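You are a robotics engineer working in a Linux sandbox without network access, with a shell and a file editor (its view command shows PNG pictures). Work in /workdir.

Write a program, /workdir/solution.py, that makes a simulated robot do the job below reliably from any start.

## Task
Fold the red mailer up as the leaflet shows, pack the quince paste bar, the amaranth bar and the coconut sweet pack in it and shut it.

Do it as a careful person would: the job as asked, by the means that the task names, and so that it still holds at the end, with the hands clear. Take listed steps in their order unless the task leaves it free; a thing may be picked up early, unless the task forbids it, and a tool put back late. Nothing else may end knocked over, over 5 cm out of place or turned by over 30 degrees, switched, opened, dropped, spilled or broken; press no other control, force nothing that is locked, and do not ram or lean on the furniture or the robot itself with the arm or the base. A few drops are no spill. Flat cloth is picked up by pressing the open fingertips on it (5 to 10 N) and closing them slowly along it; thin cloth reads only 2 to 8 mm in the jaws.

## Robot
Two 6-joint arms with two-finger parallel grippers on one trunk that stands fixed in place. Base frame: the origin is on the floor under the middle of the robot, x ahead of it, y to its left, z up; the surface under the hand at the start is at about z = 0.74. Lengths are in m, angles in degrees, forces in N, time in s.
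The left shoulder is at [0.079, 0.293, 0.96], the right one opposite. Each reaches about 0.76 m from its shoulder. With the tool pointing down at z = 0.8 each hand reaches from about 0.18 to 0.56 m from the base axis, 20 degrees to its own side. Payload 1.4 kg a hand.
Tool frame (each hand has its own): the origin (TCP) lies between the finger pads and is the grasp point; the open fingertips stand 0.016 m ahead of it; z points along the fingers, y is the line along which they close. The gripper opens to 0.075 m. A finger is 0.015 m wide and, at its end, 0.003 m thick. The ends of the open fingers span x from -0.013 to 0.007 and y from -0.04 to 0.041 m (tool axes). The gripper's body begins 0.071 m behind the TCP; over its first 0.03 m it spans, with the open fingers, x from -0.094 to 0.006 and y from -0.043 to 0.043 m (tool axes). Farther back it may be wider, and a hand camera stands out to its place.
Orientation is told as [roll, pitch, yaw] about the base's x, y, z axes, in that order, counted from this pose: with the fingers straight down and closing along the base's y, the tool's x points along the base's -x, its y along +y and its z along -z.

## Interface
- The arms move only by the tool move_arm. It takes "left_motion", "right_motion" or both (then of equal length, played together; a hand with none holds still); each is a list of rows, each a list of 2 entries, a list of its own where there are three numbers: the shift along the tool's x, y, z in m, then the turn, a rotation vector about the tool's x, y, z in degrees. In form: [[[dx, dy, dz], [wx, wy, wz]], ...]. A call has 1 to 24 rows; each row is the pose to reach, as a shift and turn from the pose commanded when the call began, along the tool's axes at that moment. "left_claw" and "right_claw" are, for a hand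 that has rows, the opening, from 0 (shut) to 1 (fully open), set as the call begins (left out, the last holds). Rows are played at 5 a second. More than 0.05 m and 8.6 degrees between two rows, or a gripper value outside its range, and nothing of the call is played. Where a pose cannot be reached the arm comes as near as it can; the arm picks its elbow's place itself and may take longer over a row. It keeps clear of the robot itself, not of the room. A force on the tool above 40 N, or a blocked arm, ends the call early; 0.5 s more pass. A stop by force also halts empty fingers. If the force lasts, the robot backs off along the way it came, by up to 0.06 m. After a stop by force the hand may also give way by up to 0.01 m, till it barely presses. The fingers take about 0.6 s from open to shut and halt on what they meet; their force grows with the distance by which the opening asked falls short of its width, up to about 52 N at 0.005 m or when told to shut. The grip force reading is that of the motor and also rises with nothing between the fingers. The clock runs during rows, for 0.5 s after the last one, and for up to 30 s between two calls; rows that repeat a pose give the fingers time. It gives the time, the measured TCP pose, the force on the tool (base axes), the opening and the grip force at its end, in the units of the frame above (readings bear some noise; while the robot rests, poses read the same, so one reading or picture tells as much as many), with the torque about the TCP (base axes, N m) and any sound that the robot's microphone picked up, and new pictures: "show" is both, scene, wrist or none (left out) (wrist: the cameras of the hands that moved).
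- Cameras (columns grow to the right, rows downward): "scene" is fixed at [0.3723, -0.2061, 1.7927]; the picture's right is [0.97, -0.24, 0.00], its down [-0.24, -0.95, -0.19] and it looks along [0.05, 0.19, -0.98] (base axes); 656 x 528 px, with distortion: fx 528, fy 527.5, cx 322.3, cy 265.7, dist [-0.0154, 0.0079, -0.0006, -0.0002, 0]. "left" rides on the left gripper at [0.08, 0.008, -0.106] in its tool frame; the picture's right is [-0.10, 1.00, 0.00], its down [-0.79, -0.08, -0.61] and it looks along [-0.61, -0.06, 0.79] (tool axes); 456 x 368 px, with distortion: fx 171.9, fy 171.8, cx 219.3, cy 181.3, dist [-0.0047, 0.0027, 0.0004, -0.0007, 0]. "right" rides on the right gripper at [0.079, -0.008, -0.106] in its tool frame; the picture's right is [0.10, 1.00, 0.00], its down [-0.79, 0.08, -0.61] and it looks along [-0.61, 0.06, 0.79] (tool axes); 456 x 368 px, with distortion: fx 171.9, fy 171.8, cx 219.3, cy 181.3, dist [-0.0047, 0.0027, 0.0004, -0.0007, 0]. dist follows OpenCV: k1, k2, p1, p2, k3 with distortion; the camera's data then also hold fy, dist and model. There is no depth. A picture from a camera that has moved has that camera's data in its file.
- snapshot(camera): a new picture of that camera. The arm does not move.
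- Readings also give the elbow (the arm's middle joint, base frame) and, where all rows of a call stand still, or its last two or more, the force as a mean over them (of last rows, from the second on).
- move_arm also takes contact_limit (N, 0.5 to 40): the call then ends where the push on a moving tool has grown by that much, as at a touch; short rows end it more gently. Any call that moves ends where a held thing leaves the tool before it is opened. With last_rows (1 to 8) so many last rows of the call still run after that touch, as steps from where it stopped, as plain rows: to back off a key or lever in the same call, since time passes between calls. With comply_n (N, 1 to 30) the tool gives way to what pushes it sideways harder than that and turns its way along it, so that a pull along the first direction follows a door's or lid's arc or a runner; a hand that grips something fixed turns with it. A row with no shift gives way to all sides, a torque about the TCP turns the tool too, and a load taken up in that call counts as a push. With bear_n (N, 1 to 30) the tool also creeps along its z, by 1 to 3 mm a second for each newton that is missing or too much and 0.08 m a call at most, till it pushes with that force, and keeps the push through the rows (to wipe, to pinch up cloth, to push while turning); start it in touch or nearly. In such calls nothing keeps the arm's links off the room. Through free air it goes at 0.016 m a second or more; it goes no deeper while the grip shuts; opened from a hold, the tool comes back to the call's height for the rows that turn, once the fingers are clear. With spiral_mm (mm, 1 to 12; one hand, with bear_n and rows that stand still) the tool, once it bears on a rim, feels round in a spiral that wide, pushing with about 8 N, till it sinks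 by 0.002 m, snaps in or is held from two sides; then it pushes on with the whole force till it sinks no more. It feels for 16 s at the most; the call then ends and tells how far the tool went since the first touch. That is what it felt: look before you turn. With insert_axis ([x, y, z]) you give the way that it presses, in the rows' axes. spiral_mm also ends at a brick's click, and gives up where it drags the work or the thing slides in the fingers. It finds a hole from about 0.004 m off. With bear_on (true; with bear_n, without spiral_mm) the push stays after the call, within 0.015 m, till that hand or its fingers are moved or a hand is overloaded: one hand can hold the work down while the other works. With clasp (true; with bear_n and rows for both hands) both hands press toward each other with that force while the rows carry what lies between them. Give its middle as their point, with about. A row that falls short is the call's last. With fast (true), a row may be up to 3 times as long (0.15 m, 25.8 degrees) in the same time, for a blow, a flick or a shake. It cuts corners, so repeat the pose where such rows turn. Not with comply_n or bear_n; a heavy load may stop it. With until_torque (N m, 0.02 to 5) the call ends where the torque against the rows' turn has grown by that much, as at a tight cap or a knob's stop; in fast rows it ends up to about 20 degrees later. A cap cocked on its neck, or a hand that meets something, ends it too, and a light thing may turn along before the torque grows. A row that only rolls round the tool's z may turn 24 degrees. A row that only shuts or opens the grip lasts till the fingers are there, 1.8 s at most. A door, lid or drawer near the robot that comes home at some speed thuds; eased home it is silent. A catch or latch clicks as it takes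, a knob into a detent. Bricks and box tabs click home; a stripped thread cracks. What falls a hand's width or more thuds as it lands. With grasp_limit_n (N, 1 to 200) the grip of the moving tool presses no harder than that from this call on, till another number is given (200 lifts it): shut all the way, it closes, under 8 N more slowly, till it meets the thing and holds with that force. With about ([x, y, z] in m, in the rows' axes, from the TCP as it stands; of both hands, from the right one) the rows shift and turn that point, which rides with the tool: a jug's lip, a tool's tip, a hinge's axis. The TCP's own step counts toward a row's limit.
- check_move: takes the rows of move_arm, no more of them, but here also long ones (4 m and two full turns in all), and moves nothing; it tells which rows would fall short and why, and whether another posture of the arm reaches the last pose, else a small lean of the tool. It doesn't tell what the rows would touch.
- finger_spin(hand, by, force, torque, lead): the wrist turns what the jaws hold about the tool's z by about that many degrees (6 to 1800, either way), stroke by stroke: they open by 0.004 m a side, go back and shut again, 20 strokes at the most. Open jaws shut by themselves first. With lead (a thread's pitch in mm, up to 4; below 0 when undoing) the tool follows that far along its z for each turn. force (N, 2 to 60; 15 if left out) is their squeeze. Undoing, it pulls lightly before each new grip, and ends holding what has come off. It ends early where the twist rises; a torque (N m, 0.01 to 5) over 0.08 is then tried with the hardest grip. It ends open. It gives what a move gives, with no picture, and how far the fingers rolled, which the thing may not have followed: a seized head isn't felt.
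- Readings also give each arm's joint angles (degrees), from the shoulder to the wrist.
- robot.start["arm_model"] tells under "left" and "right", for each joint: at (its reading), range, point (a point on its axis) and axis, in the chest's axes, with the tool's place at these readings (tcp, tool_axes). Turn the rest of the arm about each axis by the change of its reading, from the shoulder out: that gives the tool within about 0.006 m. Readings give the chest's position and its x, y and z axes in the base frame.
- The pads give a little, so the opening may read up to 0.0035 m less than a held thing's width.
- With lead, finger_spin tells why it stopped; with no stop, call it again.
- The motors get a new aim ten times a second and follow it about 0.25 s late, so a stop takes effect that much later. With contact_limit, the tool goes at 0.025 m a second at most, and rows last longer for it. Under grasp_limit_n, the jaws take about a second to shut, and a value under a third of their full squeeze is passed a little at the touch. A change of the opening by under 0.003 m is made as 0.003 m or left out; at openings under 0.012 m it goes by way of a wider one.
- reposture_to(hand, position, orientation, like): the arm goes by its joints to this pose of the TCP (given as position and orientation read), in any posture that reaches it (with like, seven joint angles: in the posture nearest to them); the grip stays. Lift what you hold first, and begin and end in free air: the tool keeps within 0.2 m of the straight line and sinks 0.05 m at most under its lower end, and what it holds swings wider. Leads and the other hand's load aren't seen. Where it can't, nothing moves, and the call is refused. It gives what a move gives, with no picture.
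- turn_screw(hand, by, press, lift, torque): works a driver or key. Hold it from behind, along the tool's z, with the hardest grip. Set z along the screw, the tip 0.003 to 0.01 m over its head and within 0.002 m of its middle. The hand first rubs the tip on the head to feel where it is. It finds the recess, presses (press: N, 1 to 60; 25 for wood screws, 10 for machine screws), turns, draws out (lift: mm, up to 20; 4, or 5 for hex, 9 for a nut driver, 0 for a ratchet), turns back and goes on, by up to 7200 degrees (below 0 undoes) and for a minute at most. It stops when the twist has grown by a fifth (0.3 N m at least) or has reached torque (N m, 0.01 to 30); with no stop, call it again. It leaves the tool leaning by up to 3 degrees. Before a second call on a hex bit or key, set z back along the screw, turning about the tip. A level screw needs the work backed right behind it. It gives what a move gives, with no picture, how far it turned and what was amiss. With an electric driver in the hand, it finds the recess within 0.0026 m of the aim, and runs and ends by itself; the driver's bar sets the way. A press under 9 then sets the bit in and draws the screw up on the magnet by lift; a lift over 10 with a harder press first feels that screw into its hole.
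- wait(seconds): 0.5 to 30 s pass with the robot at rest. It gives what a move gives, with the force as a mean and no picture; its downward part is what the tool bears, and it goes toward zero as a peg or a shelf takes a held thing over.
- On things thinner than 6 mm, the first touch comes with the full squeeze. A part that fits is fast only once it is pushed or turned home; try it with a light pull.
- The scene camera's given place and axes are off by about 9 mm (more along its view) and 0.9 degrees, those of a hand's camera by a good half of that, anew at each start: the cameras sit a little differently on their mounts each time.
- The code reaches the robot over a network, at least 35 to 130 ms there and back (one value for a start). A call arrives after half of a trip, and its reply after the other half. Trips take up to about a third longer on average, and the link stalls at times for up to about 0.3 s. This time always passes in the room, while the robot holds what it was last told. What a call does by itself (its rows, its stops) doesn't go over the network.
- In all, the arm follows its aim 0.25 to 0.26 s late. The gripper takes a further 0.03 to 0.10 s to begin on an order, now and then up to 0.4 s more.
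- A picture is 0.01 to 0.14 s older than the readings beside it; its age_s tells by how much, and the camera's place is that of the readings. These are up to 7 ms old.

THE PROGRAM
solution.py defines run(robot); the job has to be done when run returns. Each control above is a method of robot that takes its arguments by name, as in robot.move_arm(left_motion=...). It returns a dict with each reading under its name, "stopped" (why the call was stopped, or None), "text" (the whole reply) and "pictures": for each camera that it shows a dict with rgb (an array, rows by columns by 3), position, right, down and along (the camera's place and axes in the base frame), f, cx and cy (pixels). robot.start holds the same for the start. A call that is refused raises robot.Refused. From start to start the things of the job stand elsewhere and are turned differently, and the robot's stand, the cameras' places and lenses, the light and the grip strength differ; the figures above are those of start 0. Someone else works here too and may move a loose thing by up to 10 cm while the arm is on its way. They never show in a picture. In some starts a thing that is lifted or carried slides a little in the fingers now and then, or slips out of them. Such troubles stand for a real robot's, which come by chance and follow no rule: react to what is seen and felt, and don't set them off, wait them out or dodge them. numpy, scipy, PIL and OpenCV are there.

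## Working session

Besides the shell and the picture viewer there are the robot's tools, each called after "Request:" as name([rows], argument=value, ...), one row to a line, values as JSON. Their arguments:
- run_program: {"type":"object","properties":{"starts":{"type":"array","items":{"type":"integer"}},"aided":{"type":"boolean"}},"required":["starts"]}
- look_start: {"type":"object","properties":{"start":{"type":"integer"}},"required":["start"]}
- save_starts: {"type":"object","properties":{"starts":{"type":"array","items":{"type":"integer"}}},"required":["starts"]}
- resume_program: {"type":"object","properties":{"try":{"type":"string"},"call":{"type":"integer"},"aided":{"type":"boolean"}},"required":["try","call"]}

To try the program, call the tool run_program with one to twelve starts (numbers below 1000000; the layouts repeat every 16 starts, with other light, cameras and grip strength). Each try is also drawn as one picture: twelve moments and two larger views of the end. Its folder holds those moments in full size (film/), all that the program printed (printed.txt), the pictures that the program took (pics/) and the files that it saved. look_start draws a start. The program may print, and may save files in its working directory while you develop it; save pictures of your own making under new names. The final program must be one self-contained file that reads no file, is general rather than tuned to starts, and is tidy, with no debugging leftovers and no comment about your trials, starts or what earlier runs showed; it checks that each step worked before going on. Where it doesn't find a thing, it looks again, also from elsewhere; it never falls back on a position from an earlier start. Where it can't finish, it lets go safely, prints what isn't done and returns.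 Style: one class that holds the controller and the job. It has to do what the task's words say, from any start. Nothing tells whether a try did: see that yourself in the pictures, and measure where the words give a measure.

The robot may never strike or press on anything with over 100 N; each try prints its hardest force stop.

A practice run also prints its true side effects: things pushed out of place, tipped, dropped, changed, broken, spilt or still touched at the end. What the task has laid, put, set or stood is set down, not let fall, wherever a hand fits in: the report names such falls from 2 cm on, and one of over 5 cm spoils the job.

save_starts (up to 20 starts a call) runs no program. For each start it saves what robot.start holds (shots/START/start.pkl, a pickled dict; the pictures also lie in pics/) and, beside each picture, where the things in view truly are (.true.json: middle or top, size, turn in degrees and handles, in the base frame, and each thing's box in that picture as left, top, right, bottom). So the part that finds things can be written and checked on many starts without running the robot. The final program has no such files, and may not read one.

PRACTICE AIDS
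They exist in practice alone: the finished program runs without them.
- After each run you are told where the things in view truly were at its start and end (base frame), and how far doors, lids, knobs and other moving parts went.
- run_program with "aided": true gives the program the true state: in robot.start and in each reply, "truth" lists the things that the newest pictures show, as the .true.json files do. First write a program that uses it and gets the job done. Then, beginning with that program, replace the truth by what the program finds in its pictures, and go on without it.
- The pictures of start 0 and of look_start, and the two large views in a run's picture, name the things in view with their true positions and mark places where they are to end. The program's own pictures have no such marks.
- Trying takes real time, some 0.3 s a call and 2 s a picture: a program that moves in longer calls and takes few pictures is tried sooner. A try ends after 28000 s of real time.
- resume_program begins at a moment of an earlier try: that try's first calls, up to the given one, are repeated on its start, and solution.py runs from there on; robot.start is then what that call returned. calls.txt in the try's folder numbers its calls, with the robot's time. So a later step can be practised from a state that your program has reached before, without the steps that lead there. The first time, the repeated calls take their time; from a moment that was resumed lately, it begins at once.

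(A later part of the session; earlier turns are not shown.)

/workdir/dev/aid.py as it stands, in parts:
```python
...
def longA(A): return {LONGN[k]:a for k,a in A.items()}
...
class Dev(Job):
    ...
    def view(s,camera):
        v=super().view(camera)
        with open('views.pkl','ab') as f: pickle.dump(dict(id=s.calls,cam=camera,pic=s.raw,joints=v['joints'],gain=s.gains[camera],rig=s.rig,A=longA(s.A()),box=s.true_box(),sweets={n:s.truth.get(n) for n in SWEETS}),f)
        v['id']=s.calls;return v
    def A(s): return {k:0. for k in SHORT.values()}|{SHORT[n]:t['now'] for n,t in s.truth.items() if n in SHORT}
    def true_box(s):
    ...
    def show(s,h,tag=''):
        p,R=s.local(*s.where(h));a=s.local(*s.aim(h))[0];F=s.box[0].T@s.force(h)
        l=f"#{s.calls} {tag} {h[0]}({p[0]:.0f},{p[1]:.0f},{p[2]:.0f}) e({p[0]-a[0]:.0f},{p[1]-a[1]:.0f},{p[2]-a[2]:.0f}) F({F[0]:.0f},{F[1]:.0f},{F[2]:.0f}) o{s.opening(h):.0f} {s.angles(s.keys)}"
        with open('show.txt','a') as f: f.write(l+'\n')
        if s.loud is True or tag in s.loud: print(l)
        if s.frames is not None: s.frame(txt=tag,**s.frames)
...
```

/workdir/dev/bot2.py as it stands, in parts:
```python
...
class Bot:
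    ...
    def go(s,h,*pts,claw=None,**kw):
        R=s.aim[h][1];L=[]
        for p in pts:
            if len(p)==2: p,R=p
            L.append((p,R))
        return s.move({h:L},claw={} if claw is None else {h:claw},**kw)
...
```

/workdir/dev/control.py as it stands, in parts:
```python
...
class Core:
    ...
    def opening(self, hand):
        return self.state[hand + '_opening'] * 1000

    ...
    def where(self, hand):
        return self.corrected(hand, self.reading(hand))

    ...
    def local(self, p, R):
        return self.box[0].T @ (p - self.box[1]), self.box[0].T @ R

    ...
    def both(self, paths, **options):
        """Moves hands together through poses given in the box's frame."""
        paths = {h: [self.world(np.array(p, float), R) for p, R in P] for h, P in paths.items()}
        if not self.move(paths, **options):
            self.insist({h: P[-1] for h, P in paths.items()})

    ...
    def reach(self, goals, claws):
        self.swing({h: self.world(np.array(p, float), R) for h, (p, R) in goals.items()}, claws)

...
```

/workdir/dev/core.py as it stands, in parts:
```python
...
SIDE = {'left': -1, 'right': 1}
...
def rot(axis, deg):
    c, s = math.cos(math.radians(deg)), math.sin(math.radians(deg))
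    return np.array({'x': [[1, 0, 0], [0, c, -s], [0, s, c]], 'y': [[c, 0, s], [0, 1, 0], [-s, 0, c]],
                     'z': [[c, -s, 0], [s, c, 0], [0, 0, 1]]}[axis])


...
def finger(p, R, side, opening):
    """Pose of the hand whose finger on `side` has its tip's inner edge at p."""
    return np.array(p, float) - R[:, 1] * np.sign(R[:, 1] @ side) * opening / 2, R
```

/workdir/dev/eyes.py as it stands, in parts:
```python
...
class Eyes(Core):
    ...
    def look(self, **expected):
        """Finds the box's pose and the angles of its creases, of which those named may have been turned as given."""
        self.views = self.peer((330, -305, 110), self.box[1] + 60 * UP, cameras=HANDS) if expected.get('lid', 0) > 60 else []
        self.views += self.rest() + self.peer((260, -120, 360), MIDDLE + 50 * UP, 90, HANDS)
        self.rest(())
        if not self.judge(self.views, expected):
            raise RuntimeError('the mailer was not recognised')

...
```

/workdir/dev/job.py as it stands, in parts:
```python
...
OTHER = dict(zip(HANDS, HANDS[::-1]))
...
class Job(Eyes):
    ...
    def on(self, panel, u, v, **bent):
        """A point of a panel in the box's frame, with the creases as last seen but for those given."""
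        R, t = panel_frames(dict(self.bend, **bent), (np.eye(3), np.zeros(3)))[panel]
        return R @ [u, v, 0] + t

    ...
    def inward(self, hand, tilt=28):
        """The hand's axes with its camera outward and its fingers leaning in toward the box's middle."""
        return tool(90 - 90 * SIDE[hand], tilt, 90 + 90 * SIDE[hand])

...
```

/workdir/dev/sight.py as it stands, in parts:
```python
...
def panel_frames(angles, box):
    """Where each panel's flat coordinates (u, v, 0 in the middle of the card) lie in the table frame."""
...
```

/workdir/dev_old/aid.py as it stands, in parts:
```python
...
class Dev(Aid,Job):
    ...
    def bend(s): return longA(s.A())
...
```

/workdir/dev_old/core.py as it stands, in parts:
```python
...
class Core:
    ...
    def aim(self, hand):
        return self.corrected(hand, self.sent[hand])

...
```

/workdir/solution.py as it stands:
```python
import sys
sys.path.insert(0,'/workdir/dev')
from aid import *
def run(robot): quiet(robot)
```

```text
truly, parts that move: red mailer right lid wing turns from 90 (shut) to 0 (open) degrees: 0 at the start, 0 to 172 on the way, 90.2 at the end; red mailer right back ear turns from 90 (shut) to 0 (open) degrees: 0 at the start, -78.9 to 131.1 on the way, 89.5 at the end; red mailer left lid wing turns from 90 (shut) to 0 (open) degrees: 0 at the start, 0 to 172 on the way, 90.1 at the end; red mailer tuck flap turns from 90 (shut) to 0 (open) degrees: -0 at the start, -0 to 105.8 on the way, 88 at the end; red mailer lid turns from 90 (shut) to 0 (open) degrees: -0 at the start, -32.2 to 91.5 on the way, 91.5 at the end; red mailer right wall top turns from 90 (shut) to 0 (open) degrees: 0 at the start, 0 to 98.8 on the way, 82.7 at the end; red mailer right outer wall turns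 from 90 (shut) to 0 (open) degrees: -0 at the start, -0 to 90.4 on the way, 89.6 at the end; red mailer right inner wall turns from 90 (shut) to 0 (open) degrees: 0 at the start, 0 to 107.4 on the way, 96.5 at the end
retries {'start the flaps': 2, 'set the box straight': 3, 'pack the quince paste bar': 2}
The mailer is folded, packed and shut.
L=92 T=88 li=98 lw=90 ri=96 rw=90 |-0,0,-0 r-0,0,0 qui 54,6,13 y2 t0 | ama -55,5,12 y-0 t0 | coc 0,3,12 y2 t0 |

start 62: the program ran to its end; ended at 742 s after 474 calls; force stops 0; side effects: none; picture: runs/100_start62/film.png
truly, at the start (base frame, m): red mailer middle [0.401, -0.012, 0.741], turned -72.0 degrees; quince paste bar middle [0.595, 0.246, 0.75], turned 73.0 degrees; red mailer inside top [0.405, -0.011, 0.743], turned -72.0 degrees; amaranth bar middle [0.341, 0.29, 0.749], turned -31.0 degrees; coconut sweet pack middle [0.502, -0.324, 0.749], turned -31.0 degrees; red mailer left inner wall middle [0.341, 0.17, 0.741], turned to 0.0 degrees (shut 90.0, open 0.0); red mailer left wall top middle [0.351, 0.139, 0.741], turned to 0.0 degrees (shut 90.0, open 0.0); red mailer left outer wall middle [0.361, 0.109, 0.741], turned to -0.0 degrees (shut 90.0, open 0.0); red mailer left back ear middle [0.446, 0.13, 0.741], turned to 0.0 degrees (shut 90.0, open 0.0); red mailer left front ear middle [0.281, 0.076, 0.741], turned to -0.0 degrees (shut 90.0, open 0.0); red mailer right front ear middle [0.356, -0.154, 0.741], turned to -0.0 degrees (shut 90.0, open 0.0); red mailer front wall middle [0.318, -0.04, 0.741], turned to 0.0 degrees (shut 90.0, open 0.0); red mailer right outer wall middle [0.441, -0.134, 0.741], turned to -0.0 degrees (shut 90.0, open 0.0); red mailer right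 wall top middle [0.451, -0.164, 0.741], turned to 0.0 degrees (shut 90.0, open 0.0); red mailer left lid wing middle [0.534, 0.145, 0.741], turned to 0.0 degrees (shut 90.0, open 0.0); red mailer right inner wall middle [0.461, -0.195, 0.741], turned to 0.0 degrees (shut 90.0, open 0.0)
truly, at the end (base frame, m): red mailer left wall top middle [0.36, 0.096, 0.8], turned to 80.4 degrees (shut 90.0, open 0.0); red mailer right wall top middle [0.398, -0.091, 0.8], turned to 80.4 degrees (shut 90.0, open 0.0); red mailer left outer wall middle [0.359, 0.099, 0.771], turned to 89.6 degrees (shut 90.0, open 0.0); red mailer left inner wall middle [0.36, 0.092, 0.772], turned to 98.8 degrees (shut 90.0, open 0.0); red mailer left lid wing middle [0.362, 0.087, 0.776], turned to 90.9 degrees (shut 90.0, open 0.0); red mailer right outer wall middle [0.398, -0.094, 0.771], turned to 89.6 degrees (shut 90.0, open 0.0); red mailer right lid wing middle [0.396, -0.083, 0.776], turned to 90.6 degrees (shut 90.0, open 0.0); red mailer right inner wall middle [0.397, -0.087, 0.772], turned to 98.8 degrees (shut 90.0, open 0.0); red mailer lid middle [0.379, 0.003, 0.797], turned to 91.5 degrees (shut 90.0, open 0.0); red mailer front wall middle [0.321, -0.009, 0.77], turned to 89.3 degrees (shut 90.0, open 0.0); red mailer tuck flap middle [0.324, -0.009, 0.769], turned to 88.1 degrees (shut 90.0, open 0.0); red mailer back wall middle [0.436, 0.014, 0.771], turned to 90.8 degrees (shut 90.0, open 0.0)
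truly, parts that move: red mailer left inner wall turns from 90 (shut) to 0 (open) degrees: 0 at the start, -0.1 to 105 on the way, 98.8 at the end; red mailer left wall top turns from 90 (shut) to 0 (open) degrees: 0 at the start, -0.2 to 99.7 on the way, 80.4 at the end; red mailer left outer wall turns from 90 (shut) to 0 (open) degrees: -0 at the start, -0 to 90.4 on the way, 89.6 at the end; red mailer left back ear turns from 90 (shut) to 0 (open) degrees: 0 at the start, -78.7 to 134.4 on the way, 89.5 at the end; red mailer left front ear turns from 90 (shut) to 0 (open) degrees: -0 at the start, -6.1 to 133.1 on the way, 89.5 at the end; red mailer right front ear turns from 90 (shut) to 0 (open) degrees: -0 at the start, -6.1 to 129.5 on the way, 89.5 at the end; red mailer front wall turns from 90 (shut) to 0 (open) degrees: 0 at the start, 0 to 137.7 on the way, 89.3 at the end; red mailer right outer wall turns from 90 (shut) to 0 (open) degrees: -0 at the start, -0 to 90.4 on the way, 89.6 at the end
retries {'set the box straight': 2, 'pack the quince paste bar': 2}
   ># 282 left hand out of reach, approached as far as the arm can: row 2 (row 2: the arm would meet the robot's body; short 
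The mailer is folded, packed and shut.
L=92 T=88 li=99 lw=91 ri=99 rw=91 |1,0,-0 r-0,-0,-0 qui 50,5,13 y2 t0 | ama -56,5,12 y1 t0 | coc -7,1,12 y1 t0 |
```

```bash
cd /workdir; grep -v click runs/100_start41/log.txt | sed -n '/left ears/,$p' | cut -c1-170; sed -n '/pinch l/,$p' runs/100_start41/show.txt | sed -E 's/(lbe|lfe|li|lo|lt|T|L)=[-0-9]+ //g' | cut -c1-140 | head -48
```

```text
== fold the left ears in @206 t=304
look lfe=74 lbe=75(77) [392.  -3. -90.] err [1. 0. 0.] 0.90 1s
== lock the right side @224 t=336
   ># 239 stopped in row 2 (right hand): the force on the tool passed its limit at 50 N (the readings are from after the stop); the commande
While trying to lock the right side: the right hand was stopped on its way.
look ro=4 rt=37(32) ri=-0(12) [399.   5. -86.] err [ 1. -0.  0.] 0.88 1s
== lock the right side @251 t=373
look ro=4 rt=38(34) ri=-0(11) [403.   6. -84.] err [ 1. -0.  0.] 0.89 1s
== lock the right side @290 t=429
look rfe=51(67) ro=4 rt=40(34) ri=-0(11) [407.  11. -83.] err [1. 0. 0.] 0.85 1s
Stopped: could not lock the right side. Not done: lock the sides; pack the sweets; fold the wings and the tuck flap; shut the lid.
== end @332 t=489
#227 pinch l(-53,-56,35) e(2,3,-0) F(-1,-2,1) o3 B=88 F=89 rbe=72 rfe=70 |-1,3,1 r-0,-0,0
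#228 lift l(-54,-52,68) e(1,3,-0) F(-1,-1,1) o3 B=87 F=83 rbe=72 rfe=70 |-2,-1,17 r-16,-0,0
#229 under r(160,-32,27) e(4,-0,-1) F(-0,-2,0) o48 B=86 F=86 rbe=72 rfe=70 ri=3 ro=7 rt=4 |-10,-3,17 r-14,1,1
#230 lowered r(159,-32,26) e(3,-0,-1) F(0,1,-0) o48 B=86 F=90 rbe=72 rfe=70 ri=7 ro=9 rt=8 |-4,5,1 r0,-0,1
#231 half r(144,-26,69) e(11,6,-9) F(4,3,-5) o48 B=85 F=86 rbe=72 rfe=72 ri=10 ro=23 rt=41 |1,10,4 r-1,-1,0
#232 up r(84,-34,107) e(-1,-2,2) F(0,1,-1) o48 B=85 F=87 rbe=72 rfe=70 ro=5 rt=40 |-5,11,0 r0,-0,0
#233 over r(35,-33,90) e(1,-1,1) F(1,-1,2) o48 B=85 F=87 rbe=72 rfe=70 ro=5 rt=40 |-5,11,0 r0,-0,0
#234 off r(155,-33,100) e(1,-1,1) F(-0,-2,1) o48 B=85 F=88 rbe=72 rfe=70 ro=5 rt=40 |-5,11,0 r0,-0,0
#236 backed r(90,-17,86) e(1,-2,2) F(1,0,1) o75 B=85 F=88 rbe=72 rfe=77 ro=4 rt=37 |-5,11,0 r0,-0,0
#237 rolled r(68,-12,57) e(-5,3,9) F(0,-5,13) o52 B=85 F=90 rbe=72 rfe=76 ro=4 rt=37 |-5,10,1 r0,-0,1
#238 down r(73,-12,49) e(-6,3,14) F(-3,-10,31) o40 B=85 F=92 rbe=72 rfe=83 ro=3 rt=37 |-7,8,0 r0,0,3
#254 pinch l(-55,-59,36) e(0,0,1) F(-0,-1,0) o3 B=85 F=90 rbe=72 rfe=70 ro=4 rt=37 |-1,0,1 r-0,-0,0
#255 lift l(-55,-53,69) e(0,2,1) F(-1,-2,-0) o3 B=85 F=82 rbe=72 rfe=70 ro=4 rt=37 |-1,-2,18 r-17,-0,1
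#256 under r(159,-30,26) e(3,2,-2) F(6,2,-2) o47 B=85 F=87 rbe=72 rfe=70 ri=3 ro=15 rt=66 |-14,-3,18 r-13,2,2
#257 lowered r(160,-30,24) e(4,2,-4) F(2,1,-1) o47 B=85 F=90 rbe=72 rfe=69 ri=7 ro=9 rt=79 |-10,3,0 r0,0,1
#258 half r(135,-31,78) e(2,1,-1) F(1,3,-2) o48 B=85 F=89 rbe=72 rfe=69 ri=6 ro=9 rt=75 |-9,3,0 r0,-0,1
#259 up r(85,-32,104) e(0,-0,-1) F(0,-0,-2) o48 B=85 F=90 rbe=72 rfe=70 ro=7 rt=42 |-9,3,0 r0,-0,1
#260 over r(34,-32,89) e(0,-0,0) F(1,-1,1) o48 B=85 F=90 rbe=72 rfe=70 ro=7 rt=42 |-9,3,1 r0,-0,1
#261 off r(156,-32,101) e(1,0,1) F(-2,-2,1) o48 B=85 F=90 rbe=72 rfe=70 ro=7 rt=42 |-9,3,1 r0,-0,1
#263 backed r(90,-16,86) e(1,-1,2) F(1,1,2) o75 B=85 F=90 rbe=72 rfe=72 ro=4 rt=38 |-9,3,1 r0,-0,1
#264 rolled r(73,-15,50) e(0,-0,2) F(1,-1,1) o52 B=85 F=90 rbe=72 rfe=71 ro=4 rt=38 |-9,3,1 r0,-0,1
#265 down r(80,-15,37) e(1,-0,2) F(-1,1,0) o40 B=85 F=90 rbe=72 rfe=73 ro=4 rt=38 |-9,3,1 r0,-0,1
#266 down r(84,-15,11) e(1,0,0) F(-1,0,2) o33 B=85 F=90 rbe=72 rfe=74 ro=4 rt=38 |-9,3,1 r0,-0,1
#268 shut r(94,-15,14) e(-0,0,-1) F(-2,1,-4) o2 B=85 F=90 rbe=72 rfe=89 ro=4 rt=38 |0,5,2 r-0,-1,1
#271 drag r(93,-13,24) e(-1,2,7) F(2,-5,20) o3 B=85 F=92 rbe=72 rfe=88 ro=4 rt=38 |-3,4,1 r0,-0,2
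#274 drag r(94,-13,26) e(-1,2,9) F(1,-5,21) o3 B=85 F=92 rbe=72 rfe=88 ro=4 rt=38 |-3,3,0 r0,0,3
#277 drag r(94,-13,25) e(-1,2,8) F(1,-4,21) o3 B=85 F=92 rbe=72 rfe=87 ro=4 rt=38 |-3,3,0 r0,0,3
#280 drag r(94,-12,25) e(-0,3,8) F(2,-4,21) o3 B=85 F=92 rbe=72 rfe=87 ro=4 rt=38 |-2,2,0 r0,0,3
#293 pinch l(-55,-58,36) e(0,1,1) F(-1,-2,1) o3 B=85 F=89 rbe=72 rfe=70 ro=4 rt=38 |0,2,1 r-0,0,0
#294 lift l(-56,-54,69) e(-1,1,1) F(-1,-2,0) o3 B=85 F=83 rbe=72 rfe=70 ro=4 rt=38 |-1,-4,18 r-17,0,1
#295 under r(160,-31,25) e(4,1,-3) F(4,3,-1) o48 B=85 F=87 rbe=72 rfe=70 ri=3 ro=15 rt=67 |-13,-4,18 r-13,2,2
#296 lowered r(160,-31,23) e(4,1,-4) F(2,3,-0) o48 B=85 F=90 rbe=72 rfe=69 ri=7 ro=8 rt=83 |-6,3,0 r0,-0,1
#297 half r(136,-32,78) e(2,0,-1) F(2,2,-1) o48 B=85 F=90 rbe=72 rfe=69 ri=6 ro=9 rt=78 |-6,3,0 r0,0,1
#298 up r(84,-32,105) e(-0,-0,-0) F(1,2,-2) o48 B=85 F=90 rbe=72 rfe=69 ro=7 rt=45 |-6,3,0 r0,-0,1
#299 over r(34,-34,90) e(-0,-2,1) F(0,-0,2) o48 B=85 F=90 rbe=72 rfe=69 ro=7 rt=45 |-6,3,1 r0,0,1
#300 off r(154,-31,100) e(0,1,0) F(-2,-4,2) o48 B=85 F=90 rbe=72 rfe=69 ro=7 rt=45 |-6,3,1 r0,0,1
#302 backed r(89,-14,87) e(-0,1,3) F(0,-0,2) o75 B=85 F=90 rbe=72 rfe=80 ro=4 rt=40 |-6,3,1 r0,0,1
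#303 rolled r(73,-15,49) e(-0,-0,1) F(2,-3,1) o52 B=85 F=90 rbe=72 rfe=59 ro=4 rt=40 |-6,3,1 r0,0,1
#304 down r(78,-14,38) e(-1,1,3) F(1,0,2) o40 B=85 F=90 rbe=72 rfe=53 ro=4 rt=40 |-6,3,1 r0,0,1
#305 down r(80,-10,14) e(-2,5,3) F(-1,2,2) o33 B=85 F=90 rbe=72 rfe=32 ro=3 rt=40 |-6,3,1 r0,0,1
#307 shut r(92,-13,15) e(-2,2,0) F(-1,1,-2) o0 B=85 F=90 rbe=72 rfe=35 ro=3 rt=40 |-6,3,1 r0,0,1
#310 drag r(94,-14,19) e(-1,1,2) F(1,-1,0) o0 B=85 F=90 rbe=72 rfe=39 ro=3 rt=40 |-5,4,1 r0,0,1
#313 drag r(93,-12,20) e(-1,3,3) F(-1,0,2) o0 B=85 F=90 rbe=72 rfe=45 ro=4 rt=40 |-5,3,1 r0,0,1
#316 drag r(95,-14,19) e(0,1,2) F(1,-1,3) o0 B=85 F=90 rbe=72 rfe=38 ro=3 rt=40 |-5,4,1 r0,0,1
#319 drag r(94,-12,20) e(-1,3,3) F(0,-1,2) o0 B=85 F=90 rbe=72 rfe=44 ro=4 rt=40 |-5,4,1 r0,0,1
```

```bash
cd /workdir; grep -v click runs/100_start60/log.txt | sed -n '/right wing/,$p' | cut -c1-170; tail -12 runs/100_start60/show.txt | sed -E 's/(lbe|lfe|rbe|rfe|li|lo|lt|ri|ro|rt|F)=[-0-9]+ //g' | cut -c1-140; grep adjust runs/100_start60/log.txt
```

```text
== fold the right wing @373 t=565
look lw=0(4) rw=90 [398.  -3. -90.] err [ 4. -0. -0.] 0.75 1s
== fold the left wing @388 t=586
look lw=16 rw=90 [396.  -3. -90.] err [1. 1. 0.] 0.77 1s
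== fold the left wing @403 t=608
look lw=16(18) rw=90 [392.  -4. -90.] err [1. 1. 0.] 0.76 1s
== fold the left wing @418 t=629
look lw=16(18) rw=90 [392.  -4. -89.] err [ 1.  0. -0.] 0.76 1s
Stopped: could not fold the left wing. Not done: fold the wings and the tuck flap; shut the lid.
== end @436 t=654
#376 hold l(-46,87,151) e(-0,3,2) F(0,-1,0) o2 B=89 L=-14 T=3 |0,-1,-0 r-0,-0,-0
#377 swept r(55,85,119) e(2,-4,-1) F(0,-5,1) o60 B=90 L=-16 T=3 rw=154 |-3,-6,0 r0,0,-0
#378 flat r(58,73,123) e(-2,-3,-1) F(0,1,-0) o6 B=90 L=-15 T=3 rw=172 |-1,-4,0 r0,-0,-0
#391 hold r(47,83,150) e(1,0,1) F(0,1,2) o2 B=90 L=-15 T=3 rw=90 |-0,-4,0 r-0,0,0
#392 swept l(-55,87,119) e(-2,-1,-1) F(-1,-5,1) o60 B=90 L=-16 T=3 lw=23 rw=90 |3,-10,0 r-0,-0,1
#393 flat l(-60,74,125) e(-0,-1,1) F(1,6,-0) o2 B=90 L=-16 T=2 lw=5 rw=90 |-0,-6,0 r0,0,0
#406 hold r(46,84,149) e(0,-0,-0) F(-0,-3,-0) o2 B=90 L=-15 T=3 lw=16 rw=90 |1,-2,1 r0,0,-0
#407 swept l(-51,86,122) e(2,-2,2) F(1,-7,1) o60 B=90 L=-16 T=3 lw=22 rw=90 |3,-6,0 r0,-0,1
#408 flat l(-57,74,124) e(3,-2,0) F(1,4,-0) o2 B=90 L=-16 T=3 lw=4 rw=90 |2,-5,1 r0,-0,0
#421 hold r(47,86,148) e(1,2,-2) F(-0,-1,1) o2 B=90 L=-15 T=3 lw=16 rw=90 |1,-1,0 r-0,0,-0
#422 swept l(-52,87,122) e(1,-2,2) F(0,-5,1) o60 B=90 L=-16 T=3 lw=22 rw=90 |2,-2,0 r0,0,0
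#423 flat l(-58,76,124) e(2,1,1) F(1,6,1) o2 B=90 L=-15 T=3 lw=4 rw=90 |0,-2,0 r0,0,1
adjust True 11 / 11 worst [3.5 5.2] touch [] gauge [-0.3  0.3 -0.3] 3s
adjust True 11 / 11 worst [4.9 5.8] touch [ 0.7  0.2  0.2 -0.2  0.1 -0.   0.2  0.1  0.6 -0.1] gauge [-1.   0.6 -0.2] 3s
```

```bash
cd /workdir; cat > /tmp/wing.py <<'E'
import sys
sys.path.insert(0,'/workdir/dev')
from aid import *
def run(robot):
    b=Dev(robot);b.keys=('L','lw','rw');b.loud=True;b.look()
    self=b;hand,other=HAND,OTHER[HAND]
    lid, hinge = rot('x', self.bend['back'] + self.bend['lid'] - 90), self.on('lid', 0, 116.9)
    def at(u, ahead, opening=60, up=66, hand=hand, tilt=66):
        return finger(hinge + lid @ [SIDE[hand] * u, -ahead, up], lid @ self.inward(hand, tilt), lid @ [0, -1, 0], opening)
    def holder(back, opening):
        return at(46 + .79 * back, opening / 2, opening, 93 + .62 * back, other, 52)
    self.reach({other: holder(110, 48), hand: at(175, -26)}, {other: 48, hand: 60})
    self.both({other: [holder(0, 48)], hand: [at(118, -26)]})
    self.go(other, holder(0, 0), claw=0, hold=3);self.show(other,'hold')
    def rel(h):
        p,R=self.where(h);p=p+R[:,1]*np.sign(R[:,1]@self.box[0][:,1])*self.opening(h)/2
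        Rt,tt=self.true_box();F=panel_frames(longA(self.A()),(rot('z',self.gauge[2])@Rt,tt+[*self.gauge[:2],0]))
        Rl,tl=F['lid'];q=Rl.T@(p-tl);u=abs(q[0])-87
        return f"u{u:.0f} a{q[2]:.0f} up{q[1]-116.9:.0f} r{np.hypot(u,q[2]):.0f} ang{np.degrees(np.arctan2(q[2],u)):.0f}"
    for u,a in ARC:
        self.go(hand,at(u,a),step=20);self.view('scene');self.show(hand,f'{u},{a} '+rel(hand)+f' oe{(self.local(*self.where(other))[0]-self.local(*self.aim(other))[0]).round()}')
E
(echo "HAND='left';ARC=((120,0),(120, 18), (117, 34), (108, 47), (98, 51), (87, 52), (73, 49), (58, 37))"; cat /tmp/wing.py) > solution.py; grep -n "^38[5-9]\|^37[0-4]" runs/100_start60/calls.txt
```

```text
370:370 562.2 s move_arm
371:371 562.2 s snapshot
372:372 562.4 s snapshot
373:373 565.0 s move_arm
374:374 568.0 s move_arm
385:385 583.5 s move_arm
386:386 583.5 s snapshot
387:387 583.7 s snapshot
388:388 586.3 s move_arm
389:389 588.7 s move_arm
```

Request:
resume_program(try="100_start60", call=388, aided=true)

```text
start 60: the program ran to its end; ended at 606 s after 27 calls; force stops 0; side effects: sweets box lid is still touched; sweets box flap is still touched; sweets box left dust is still touched; picture: runs/101_start60/film.png
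truly, at the start (base frame, m): red mailer middle [0.386, 0.015, 0.741], turned -84.0 degrees; quince paste bar middle [0.333, 0.281, 0.75], turned -149.0 degrees; red mailer inside top [0.39, 0.016, 0.743], turned -84.0 degrees; amaranth bar middle [0.581, 0.278, 0.749], turned 22.0 degrees; coconut sweet pack middle [0.531, -0.208, 0.749], turned -17.0 degrees; red mailer right front ear middle [0.314, -0.115, 0.741], turned to -0.0 degrees (shut 90.0, open 0.0); red mailer right outer wall middle [0.401, -0.112, 0.741], turned to -0.0 degrees (shut 90.0, open 0.0); red mailer front wall middle [0.299, 0.005, 0.741], turned to 0.0 degrees (shut 90.0, open 0.0); red mailer right wall top middle [0.404, -0.144, 0.741], turned to 0.0 degrees (shut 90.0, open 0.0); red mailer right inner wall middle [0.408, -0.175, 0.741], turned to 0.0 degrees (shut 90.0, open 0.0); red mailer right back ear middle [0.486, -0.096, 0.741], turned to 0.0 degrees (shut 90.0, open 0.0); red mailer back wall middle [0.474, 0.025, 0.741], turned to -0.0 degrees (shut 90.0, open 0.0); red mailer left front ear middle [0.287, 0.126, 0.741], turned to -0.0 degrees (shut 90.0, open 0.0); red mailer left outer wall middle [0.372, 0.142, 0.741], turned to -0.0 degrees (shut 90.0, open 0.0); red mailer right lid wing middle [0.573, -0.073, 0.741], turned to 0.0 degrees (shut 90.0, open 0.0); red mailer lid middle [0.56, 0.034, 0.741], turned to -0.0 degrees (shut 90.0, open 0.0)
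truly, at the end (base frame, m): red mailer middle [0.394, -0.007, 0.742], turned -89.0 degrees; quince paste bar middle [0.396, -0.059, 0.753], turned -88.0 degrees; red mailer inside top [0.398, -0.007, 0.743], turned -89.0 degrees; amaranth bar middle [0.398, 0.051, 0.752], turned 88.0 degrees; coconut sweet pack middle [0.398, -0.003, 0.752], turned -89.0 degrees; red mailer left lid wing middle [0.453, 0.067, 0.86], turned to 130.8 degrees (shut 90.0, open 0.0); red mailer right lid wing middle [0.45, -0.093, 0.862], turned to 89.8 degrees (shut 90.0, open 0.0); red mailer lid middle [0.469, -0.006, 0.855], turned to -16.0 degrees (shut 90.0, open 0.0); red mailer tuck flap middle [0.491, -0.005, 0.934], turned to 3.1 degrees (shut 90.0, open 0.0); red mailer left wall top middle [0.392, 0.088, 0.8], turned to 79.8 degrees (shut 90.0, open 0.0); red mailer left inner wall middle [0.392, 0.085, 0.772], turned to 99.3 degrees (shut 90.0, open 0.0); red mailer left outer wall middle [0.392, 0.092, 0.771], turned to 89.6 degrees (shut 90.0, open 0.0); red mailer back wall middle [0.453, -0.006, 0.771], turned to 89.8 degrees (shut 90.0, open 0.0); red mailer right wall top middle [0.395, -0.102, 0.8], turned to 80.6 degrees (shut 90.0, open 0.0); red mailer right inner wall middle [0.395, -0.098, 0.772], turned to 98.6 degrees (shut 90.0, open 0.0); red mailer right outer wall middle [0.395, -0.105, 0.771], turned to 89.6 degrees (shut 90.0, open 0.0)
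truly, parts that move: red mailer right front ear turns from 90 (shut) to 0 (open) degrees: -0 at the start, -11.7 to 132.8 on the way, 89.5 at the end; red mailer right outer wall turns from 90 (shut) to 0 (open) degrees: -0 at the start, -0.1 to 90.4 on the way, 89.6 at the end; red mailer front wall turns from 90 (shut) to 0 (open) degrees: 0 at the start, 0 to 140.4 on the way, 89.3 at the end; red mailer right wall top turns from 90 (shut) to 0 (open) degrees: 0 at the start, 0 to 98.1 on the way, 80.6 at the end; red mailer right inner wall turns from 90 (shut) to 0 (open) degrees: 0 at the start, 0 to 111.5 on the way, 98.6 at the end; red mailer right back ear turns from 90 (shut) to 0 (open) degrees: 0 at the start, -78.8 to 132.7 on the way, 89.5 at the end; red mailer back wall turns from 90 (shut) to 0 (open) degrees: -0 at the start, -0 to 161.4 on the way, 89.8 at the end; red mailer left front ear turns from 90 (shut) to 0 (open) degrees: -0 at the start, -11.7 to 134.6 on the way, 89.5 at the end
resumed 0.3 388
look  [398.  -3. -90.] err [1. 0. 0.] 0.77 1s
#399 hold r(46,85,145) e(0,1,-4) F(-1,2,2) o2 L=-16 lw=0 rw=90 |0,-1,0 r0,0,-0
#401 120,0 u31 a-75 up74 r81 ang-68 oe[ 0. -1. -4.] l(-119,116,117) e(1,9,2) F(1,-4,1) o60 L=-16 lw=16 rw=90 |2,-4,0 r0,0,1
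#403 120,18 u32 a-65 up68 r72 ang-64 oe[ 1. -6. -4.] l(-121,96,114) e(-1,8,-6) F(-1,3,-4) o60 L=-17 lw=17 rw=90 |3,-11,1 r0,-0,2
#405 117,34 u32 a-51 up67 r60 ang-58 oe[ 1. -5. -3.] l(-120,83,117) e(-3,9,-7) F(-3,7,-3) o60 L=-17 lw=24 rw=90 |2,-10,1 r0,0,2
#407 108,47 u25 a-36 up68 r44 ang-55 oe[ 2. -5. -4.] l(-112,70,121) e(-4,9,-6) F(-3,6,-1) o60 L=-17 lw=51 rw=90 |4,-10,1 r-0,-0,2
#409 98,51 u16 a-25 up66 r30 ang-57 oe[ 2. -5. -4.] l(-102,60,123) e(-4,3,-5) F(-3,4,-0) o60 L=-17 lw=71 rw=90 |4,-10,0 r-0,-0,2
#411 87,52 u6 a-22 up66 r23 ang-74 oe[ 2. -5. -4.] l(-91,58,124) e(-4,2,-4) F(-4,0,-1) o60 L=-17 lw=87 rw=90 |4,-10,0 r-0,-0,1
#413 73,49 u-8 a-20 up64 r22 ang-110 oe[ 2. -4. -4.] l(-77,59,123) e(-4,0,-5) F(-3,4,0) o60 L=-16 lw=107 rw=90 |5,-7,0 r0,-0,1
#415 58,37 u-23 a-28 up64 r37 ang-129 oe[ 2. -3. -4.] l(-61,69,122) e(-3,-1,-3) F(-2,-2,0) o60 L=-16 lw=131 rw=90 |5,-5,0 r0,-0,1
```

```bash
cd /workdir; sed -i 's/;b.look()//; s/p=p+R\[:,1\]\*np.sign/p=p-R[:,1]*np.sign/; s/for u,a in ARC:/for arc in ARC:/; s/self.go(hand,at(u,a),step=20);/u,a=arc[-1];self.go(hand,*[at(*x) for x in arc],step=20);/' /tmp/wing.py; (echo "HAND='left';ARC=(((120, 18), (117, 34), (108, 47)),((98, 51),), ((87, 52),), ((73, 49), (58, 37)))"; cat /tmp/wing.py) > solution.py; grep -E "^  (389|39[0-5]) " runs/100_start60/moves.txt
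```

```text
  389 fold_wing:276 r e[-1  1 -2] dq[ 0.2 -0.   0.4 -0.8  0.4  0.4] F[-1 -5 -2] l e[-1 -1  5] dq[-0.2 -0.  -0.8  1.3 -0.   0.1] F[ 1 -3  1]
  390 fold_wing:277 r e[ 1  1 -1] dq[-0.2  0.2 -0.3  0.1  0.  -0.2] F[0 4 0] l e[0 2 4] dq[ 0.  -1.5  1.8 -1.8  0.1  1. ] F[-1  5 -1]
  391 fold_wing:278 r e[1 0 0] dq[-0.1  0.4 -0.9  1.1 -0.  -0.1] F[0 1 2]
  392 fold_wing:279 l e[-2 -1 -1] dq[-0.1 -0.7  1.2 -1.   0.6  0.6] F[-1 -5  1]
  393 fold_wing:280 l e[ 0 -1  1] dq[-0.  -0.4  0.5 -0.4 -0.   1.1] F[1 6 0]
  394 fold_wing:281 l e[0 0 5] dq[-0.  -0.8  0.4 -0.1 -0.   0.4] F[ 0  0 -1]
  395 fold_wing:282 r e[ 1  2 -2] dq[-0.1  0.4 -0.3 -0.3 -0.   0.2] F[-1 -7 -2]
```

Request:
resume_program(try="100_start60", call=388, aided=true)

```text
start 60: the program ran to its end; ended at 595 s after 11 calls; force stops 0; side effects: sweets box lid is still touched; sweets box flap is still touched; picture: runs/102_start60/film.png
truly, at the start (base frame, m): red mailer middle [0.386, 0.015, 0.741], turned -84.0 degrees; quince paste bar middle [0.333, 0.281, 0.75], turned -149.0 degrees; red mailer inside top [0.39, 0.016, 0.743], turned -84.0 degrees; amaranth bar middle [0.581, 0.278, 0.749], turned 22.0 degrees; coconut sweet pack middle [0.531, -0.208, 0.749], turned -17.0 degrees; red mailer right front ear middle [0.314, -0.115, 0.741], turned to -0.0 degrees (shut 90.0, open 0.0); red mailer right outer wall middle [0.401, -0.112, 0.741], turned to -0.0 degrees (shut 90.0, open 0.0); red mailer front wall middle [0.299, 0.005, 0.741], turned to 0.0 degrees (shut 90.0, open 0.0); red mailer right wall top middle [0.404, -0.144, 0.741], turned to 0.0 degrees (shut 90.0, open 0.0); red mailer right inner wall middle [0.408, -0.175, 0.741], turned to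 0.0 degrees (shut 90.0, open 0.0); red mailer right back ear middle [0.486, -0.096, 0.741], turned to 0.0 degrees (shut 90.0, open 0.0); red mailer back wall middle [0.474, 0.025, 0.741], turned to -0.0 degrees (shut 90.0, open 0.0); red mailer left front ear middle [0.287, 0.126, 0.741], turned to -0.0 degrees (shut 90.0, open 0.0); red mailer left outer wall middle [0.372, 0.142, 0.741], turned to -0.0 degrees (shut 90.0, open 0.0); red mailer right lid wing middle [0.573, -0.073, 0.741], turned to 0.0 degrees (shut 90.0, open 0.0); red mailer lid middle [0.56, 0.034, 0.741], turned to -0.0 degrees (shut 90.0, open 0.0)
truly, at the end (base frame, m): red mailer middle [0.394, -0.004, 0.741], turned -89.0 degrees; quince paste bar middle [0.397, -0.056, 0.753], turned -87.0 degrees; red mailer inside top [0.398, -0.004, 0.743], turned -89.0 degrees; amaranth bar middle [0.4, 0.054, 0.752], turned 88.0 degrees; coconut sweet pack middle [0.399, -0.001, 0.752], turned -89.0 degrees; red mailer left lid wing middle [0.459, 0.104, 0.858], turned to 23.0 degrees (shut 90.0, open 0.0); red mailer right lid wing middle [0.45, -0.09, 0.862], turned to 89.8 degrees (shut 90.0, open 0.0); red mailer tuck flap middle [0.489, -0.002, 0.935], turned to 2.9 degrees (shut 90.0, open 0.0); red mailer lid middle [0.469, -0.003, 0.855], turned to -15.6 degrees (shut 90.0, open 0.0); red mailer left wall top middle [0.393, 0.091, 0.8], turned to 79.9 degrees (shut 90.0, open 0.0); red mailer back wall middle [0.453, -0.003, 0.771], turned to 90.1 degrees (shut 90.0, open 0.0); red mailer left inner wall middle [0.393, 0.087, 0.772], turned to 99.3 degrees (shut 90.0, open 0.0); red mailer left outer wall middle [0.393, 0.094, 0.771], turned to 89.6 degrees (shut 90.0, open 0.0); red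 mailer right wall top middle [0.396, -0.099, 0.8], turned to 80.6 degrees (shut 90.0, open 0.0); red mailer right inner wall middle [0.396, -0.095, 0.772], turned to 98.6 degrees (shut 90.0, open 0.0); red mailer right outer wall middle [0.396, -0.102, 0.771], turned to 89.6 degrees (shut 90.0, open 0.0)
truly, parts that move: red mailer right front ear turns from 90 (shut) to 0 (open) degrees: -0 at the start, -0 to -0 on the way, -0 at the end; red mailer right outer wall turns from 90 (shut) to 0 (open) degrees: -0 at the start, -0 to 89.6 on the way, 89.6 at the end; red mailer front wall turns from 90 (shut) to 0 (open) degrees: 0 at the start, 0 to 89.3 on the way, 89.3 at the end; red mailer right wall top turns from 90 (shut) to 0 (open) degrees: 0 at the start, 0 to 80.6 on the way, 80.6 at the end; red mailer right inner wall turns from 90 (shut) to 0 (open) degrees: 0 at the start, 0 to 98.6 on the way, 98.6 at the end; red mailer right back ear turns from 90 (shut) to 0 (open) degrees: 0 at the start, 0 to 0 on the way, 0 at the end; red mailer back wall turns from 90 (shut) to 0 (open) degrees: -0 at the start, -0 to 90.1 on the way, 90.1 at the end; red mailer left front ear turns from 90 (shut) to 0 (open) degrees: -0 at the start, -0 to -0 on the way, -0 at the end
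resumed 0.3 388
#391 hold r(46,83,150) e(0,0,0) F(0,0,2) o2 L=-15 lw=0 rw=90 |-0,-4,-0 r0,0,0
#393 108,47 u21 a37 up66 r42 ang60 oe[ 0. -2.  1.] l(-108,60,126) e(0,0,-1) F(1,-2,-2) o60 L=-16 lw=23 rw=90 |1,-8,0 r-0,0,1
#395 98,51 u11 a43 up67 r44 ang75 oe[ 0. -2.  0.] l(-98,55,128) e(-0,-1,-1) F(1,-1,-2) o60 L=-16 lw=23 rw=90 |1,-8,0 r-0,-0,1
#397 87,52 u-0 a42 up69 r42 ang90 oe[ 0. -2.  0.] l(-86,56,130) e(1,1,1) F(-0,-5,1) o60 L=-16 lw=23 rw=90 |1,-8,0 r-0,0,1
#399 58,37 u-28 a29 up71 r40 ang134 oe[ 0. -2.  0.] l(-59,71,129) e(-1,1,3) F(1,-3,1) o60 L=-16 lw=23 rw=90 |1,-8,0 r-0,0,1
```

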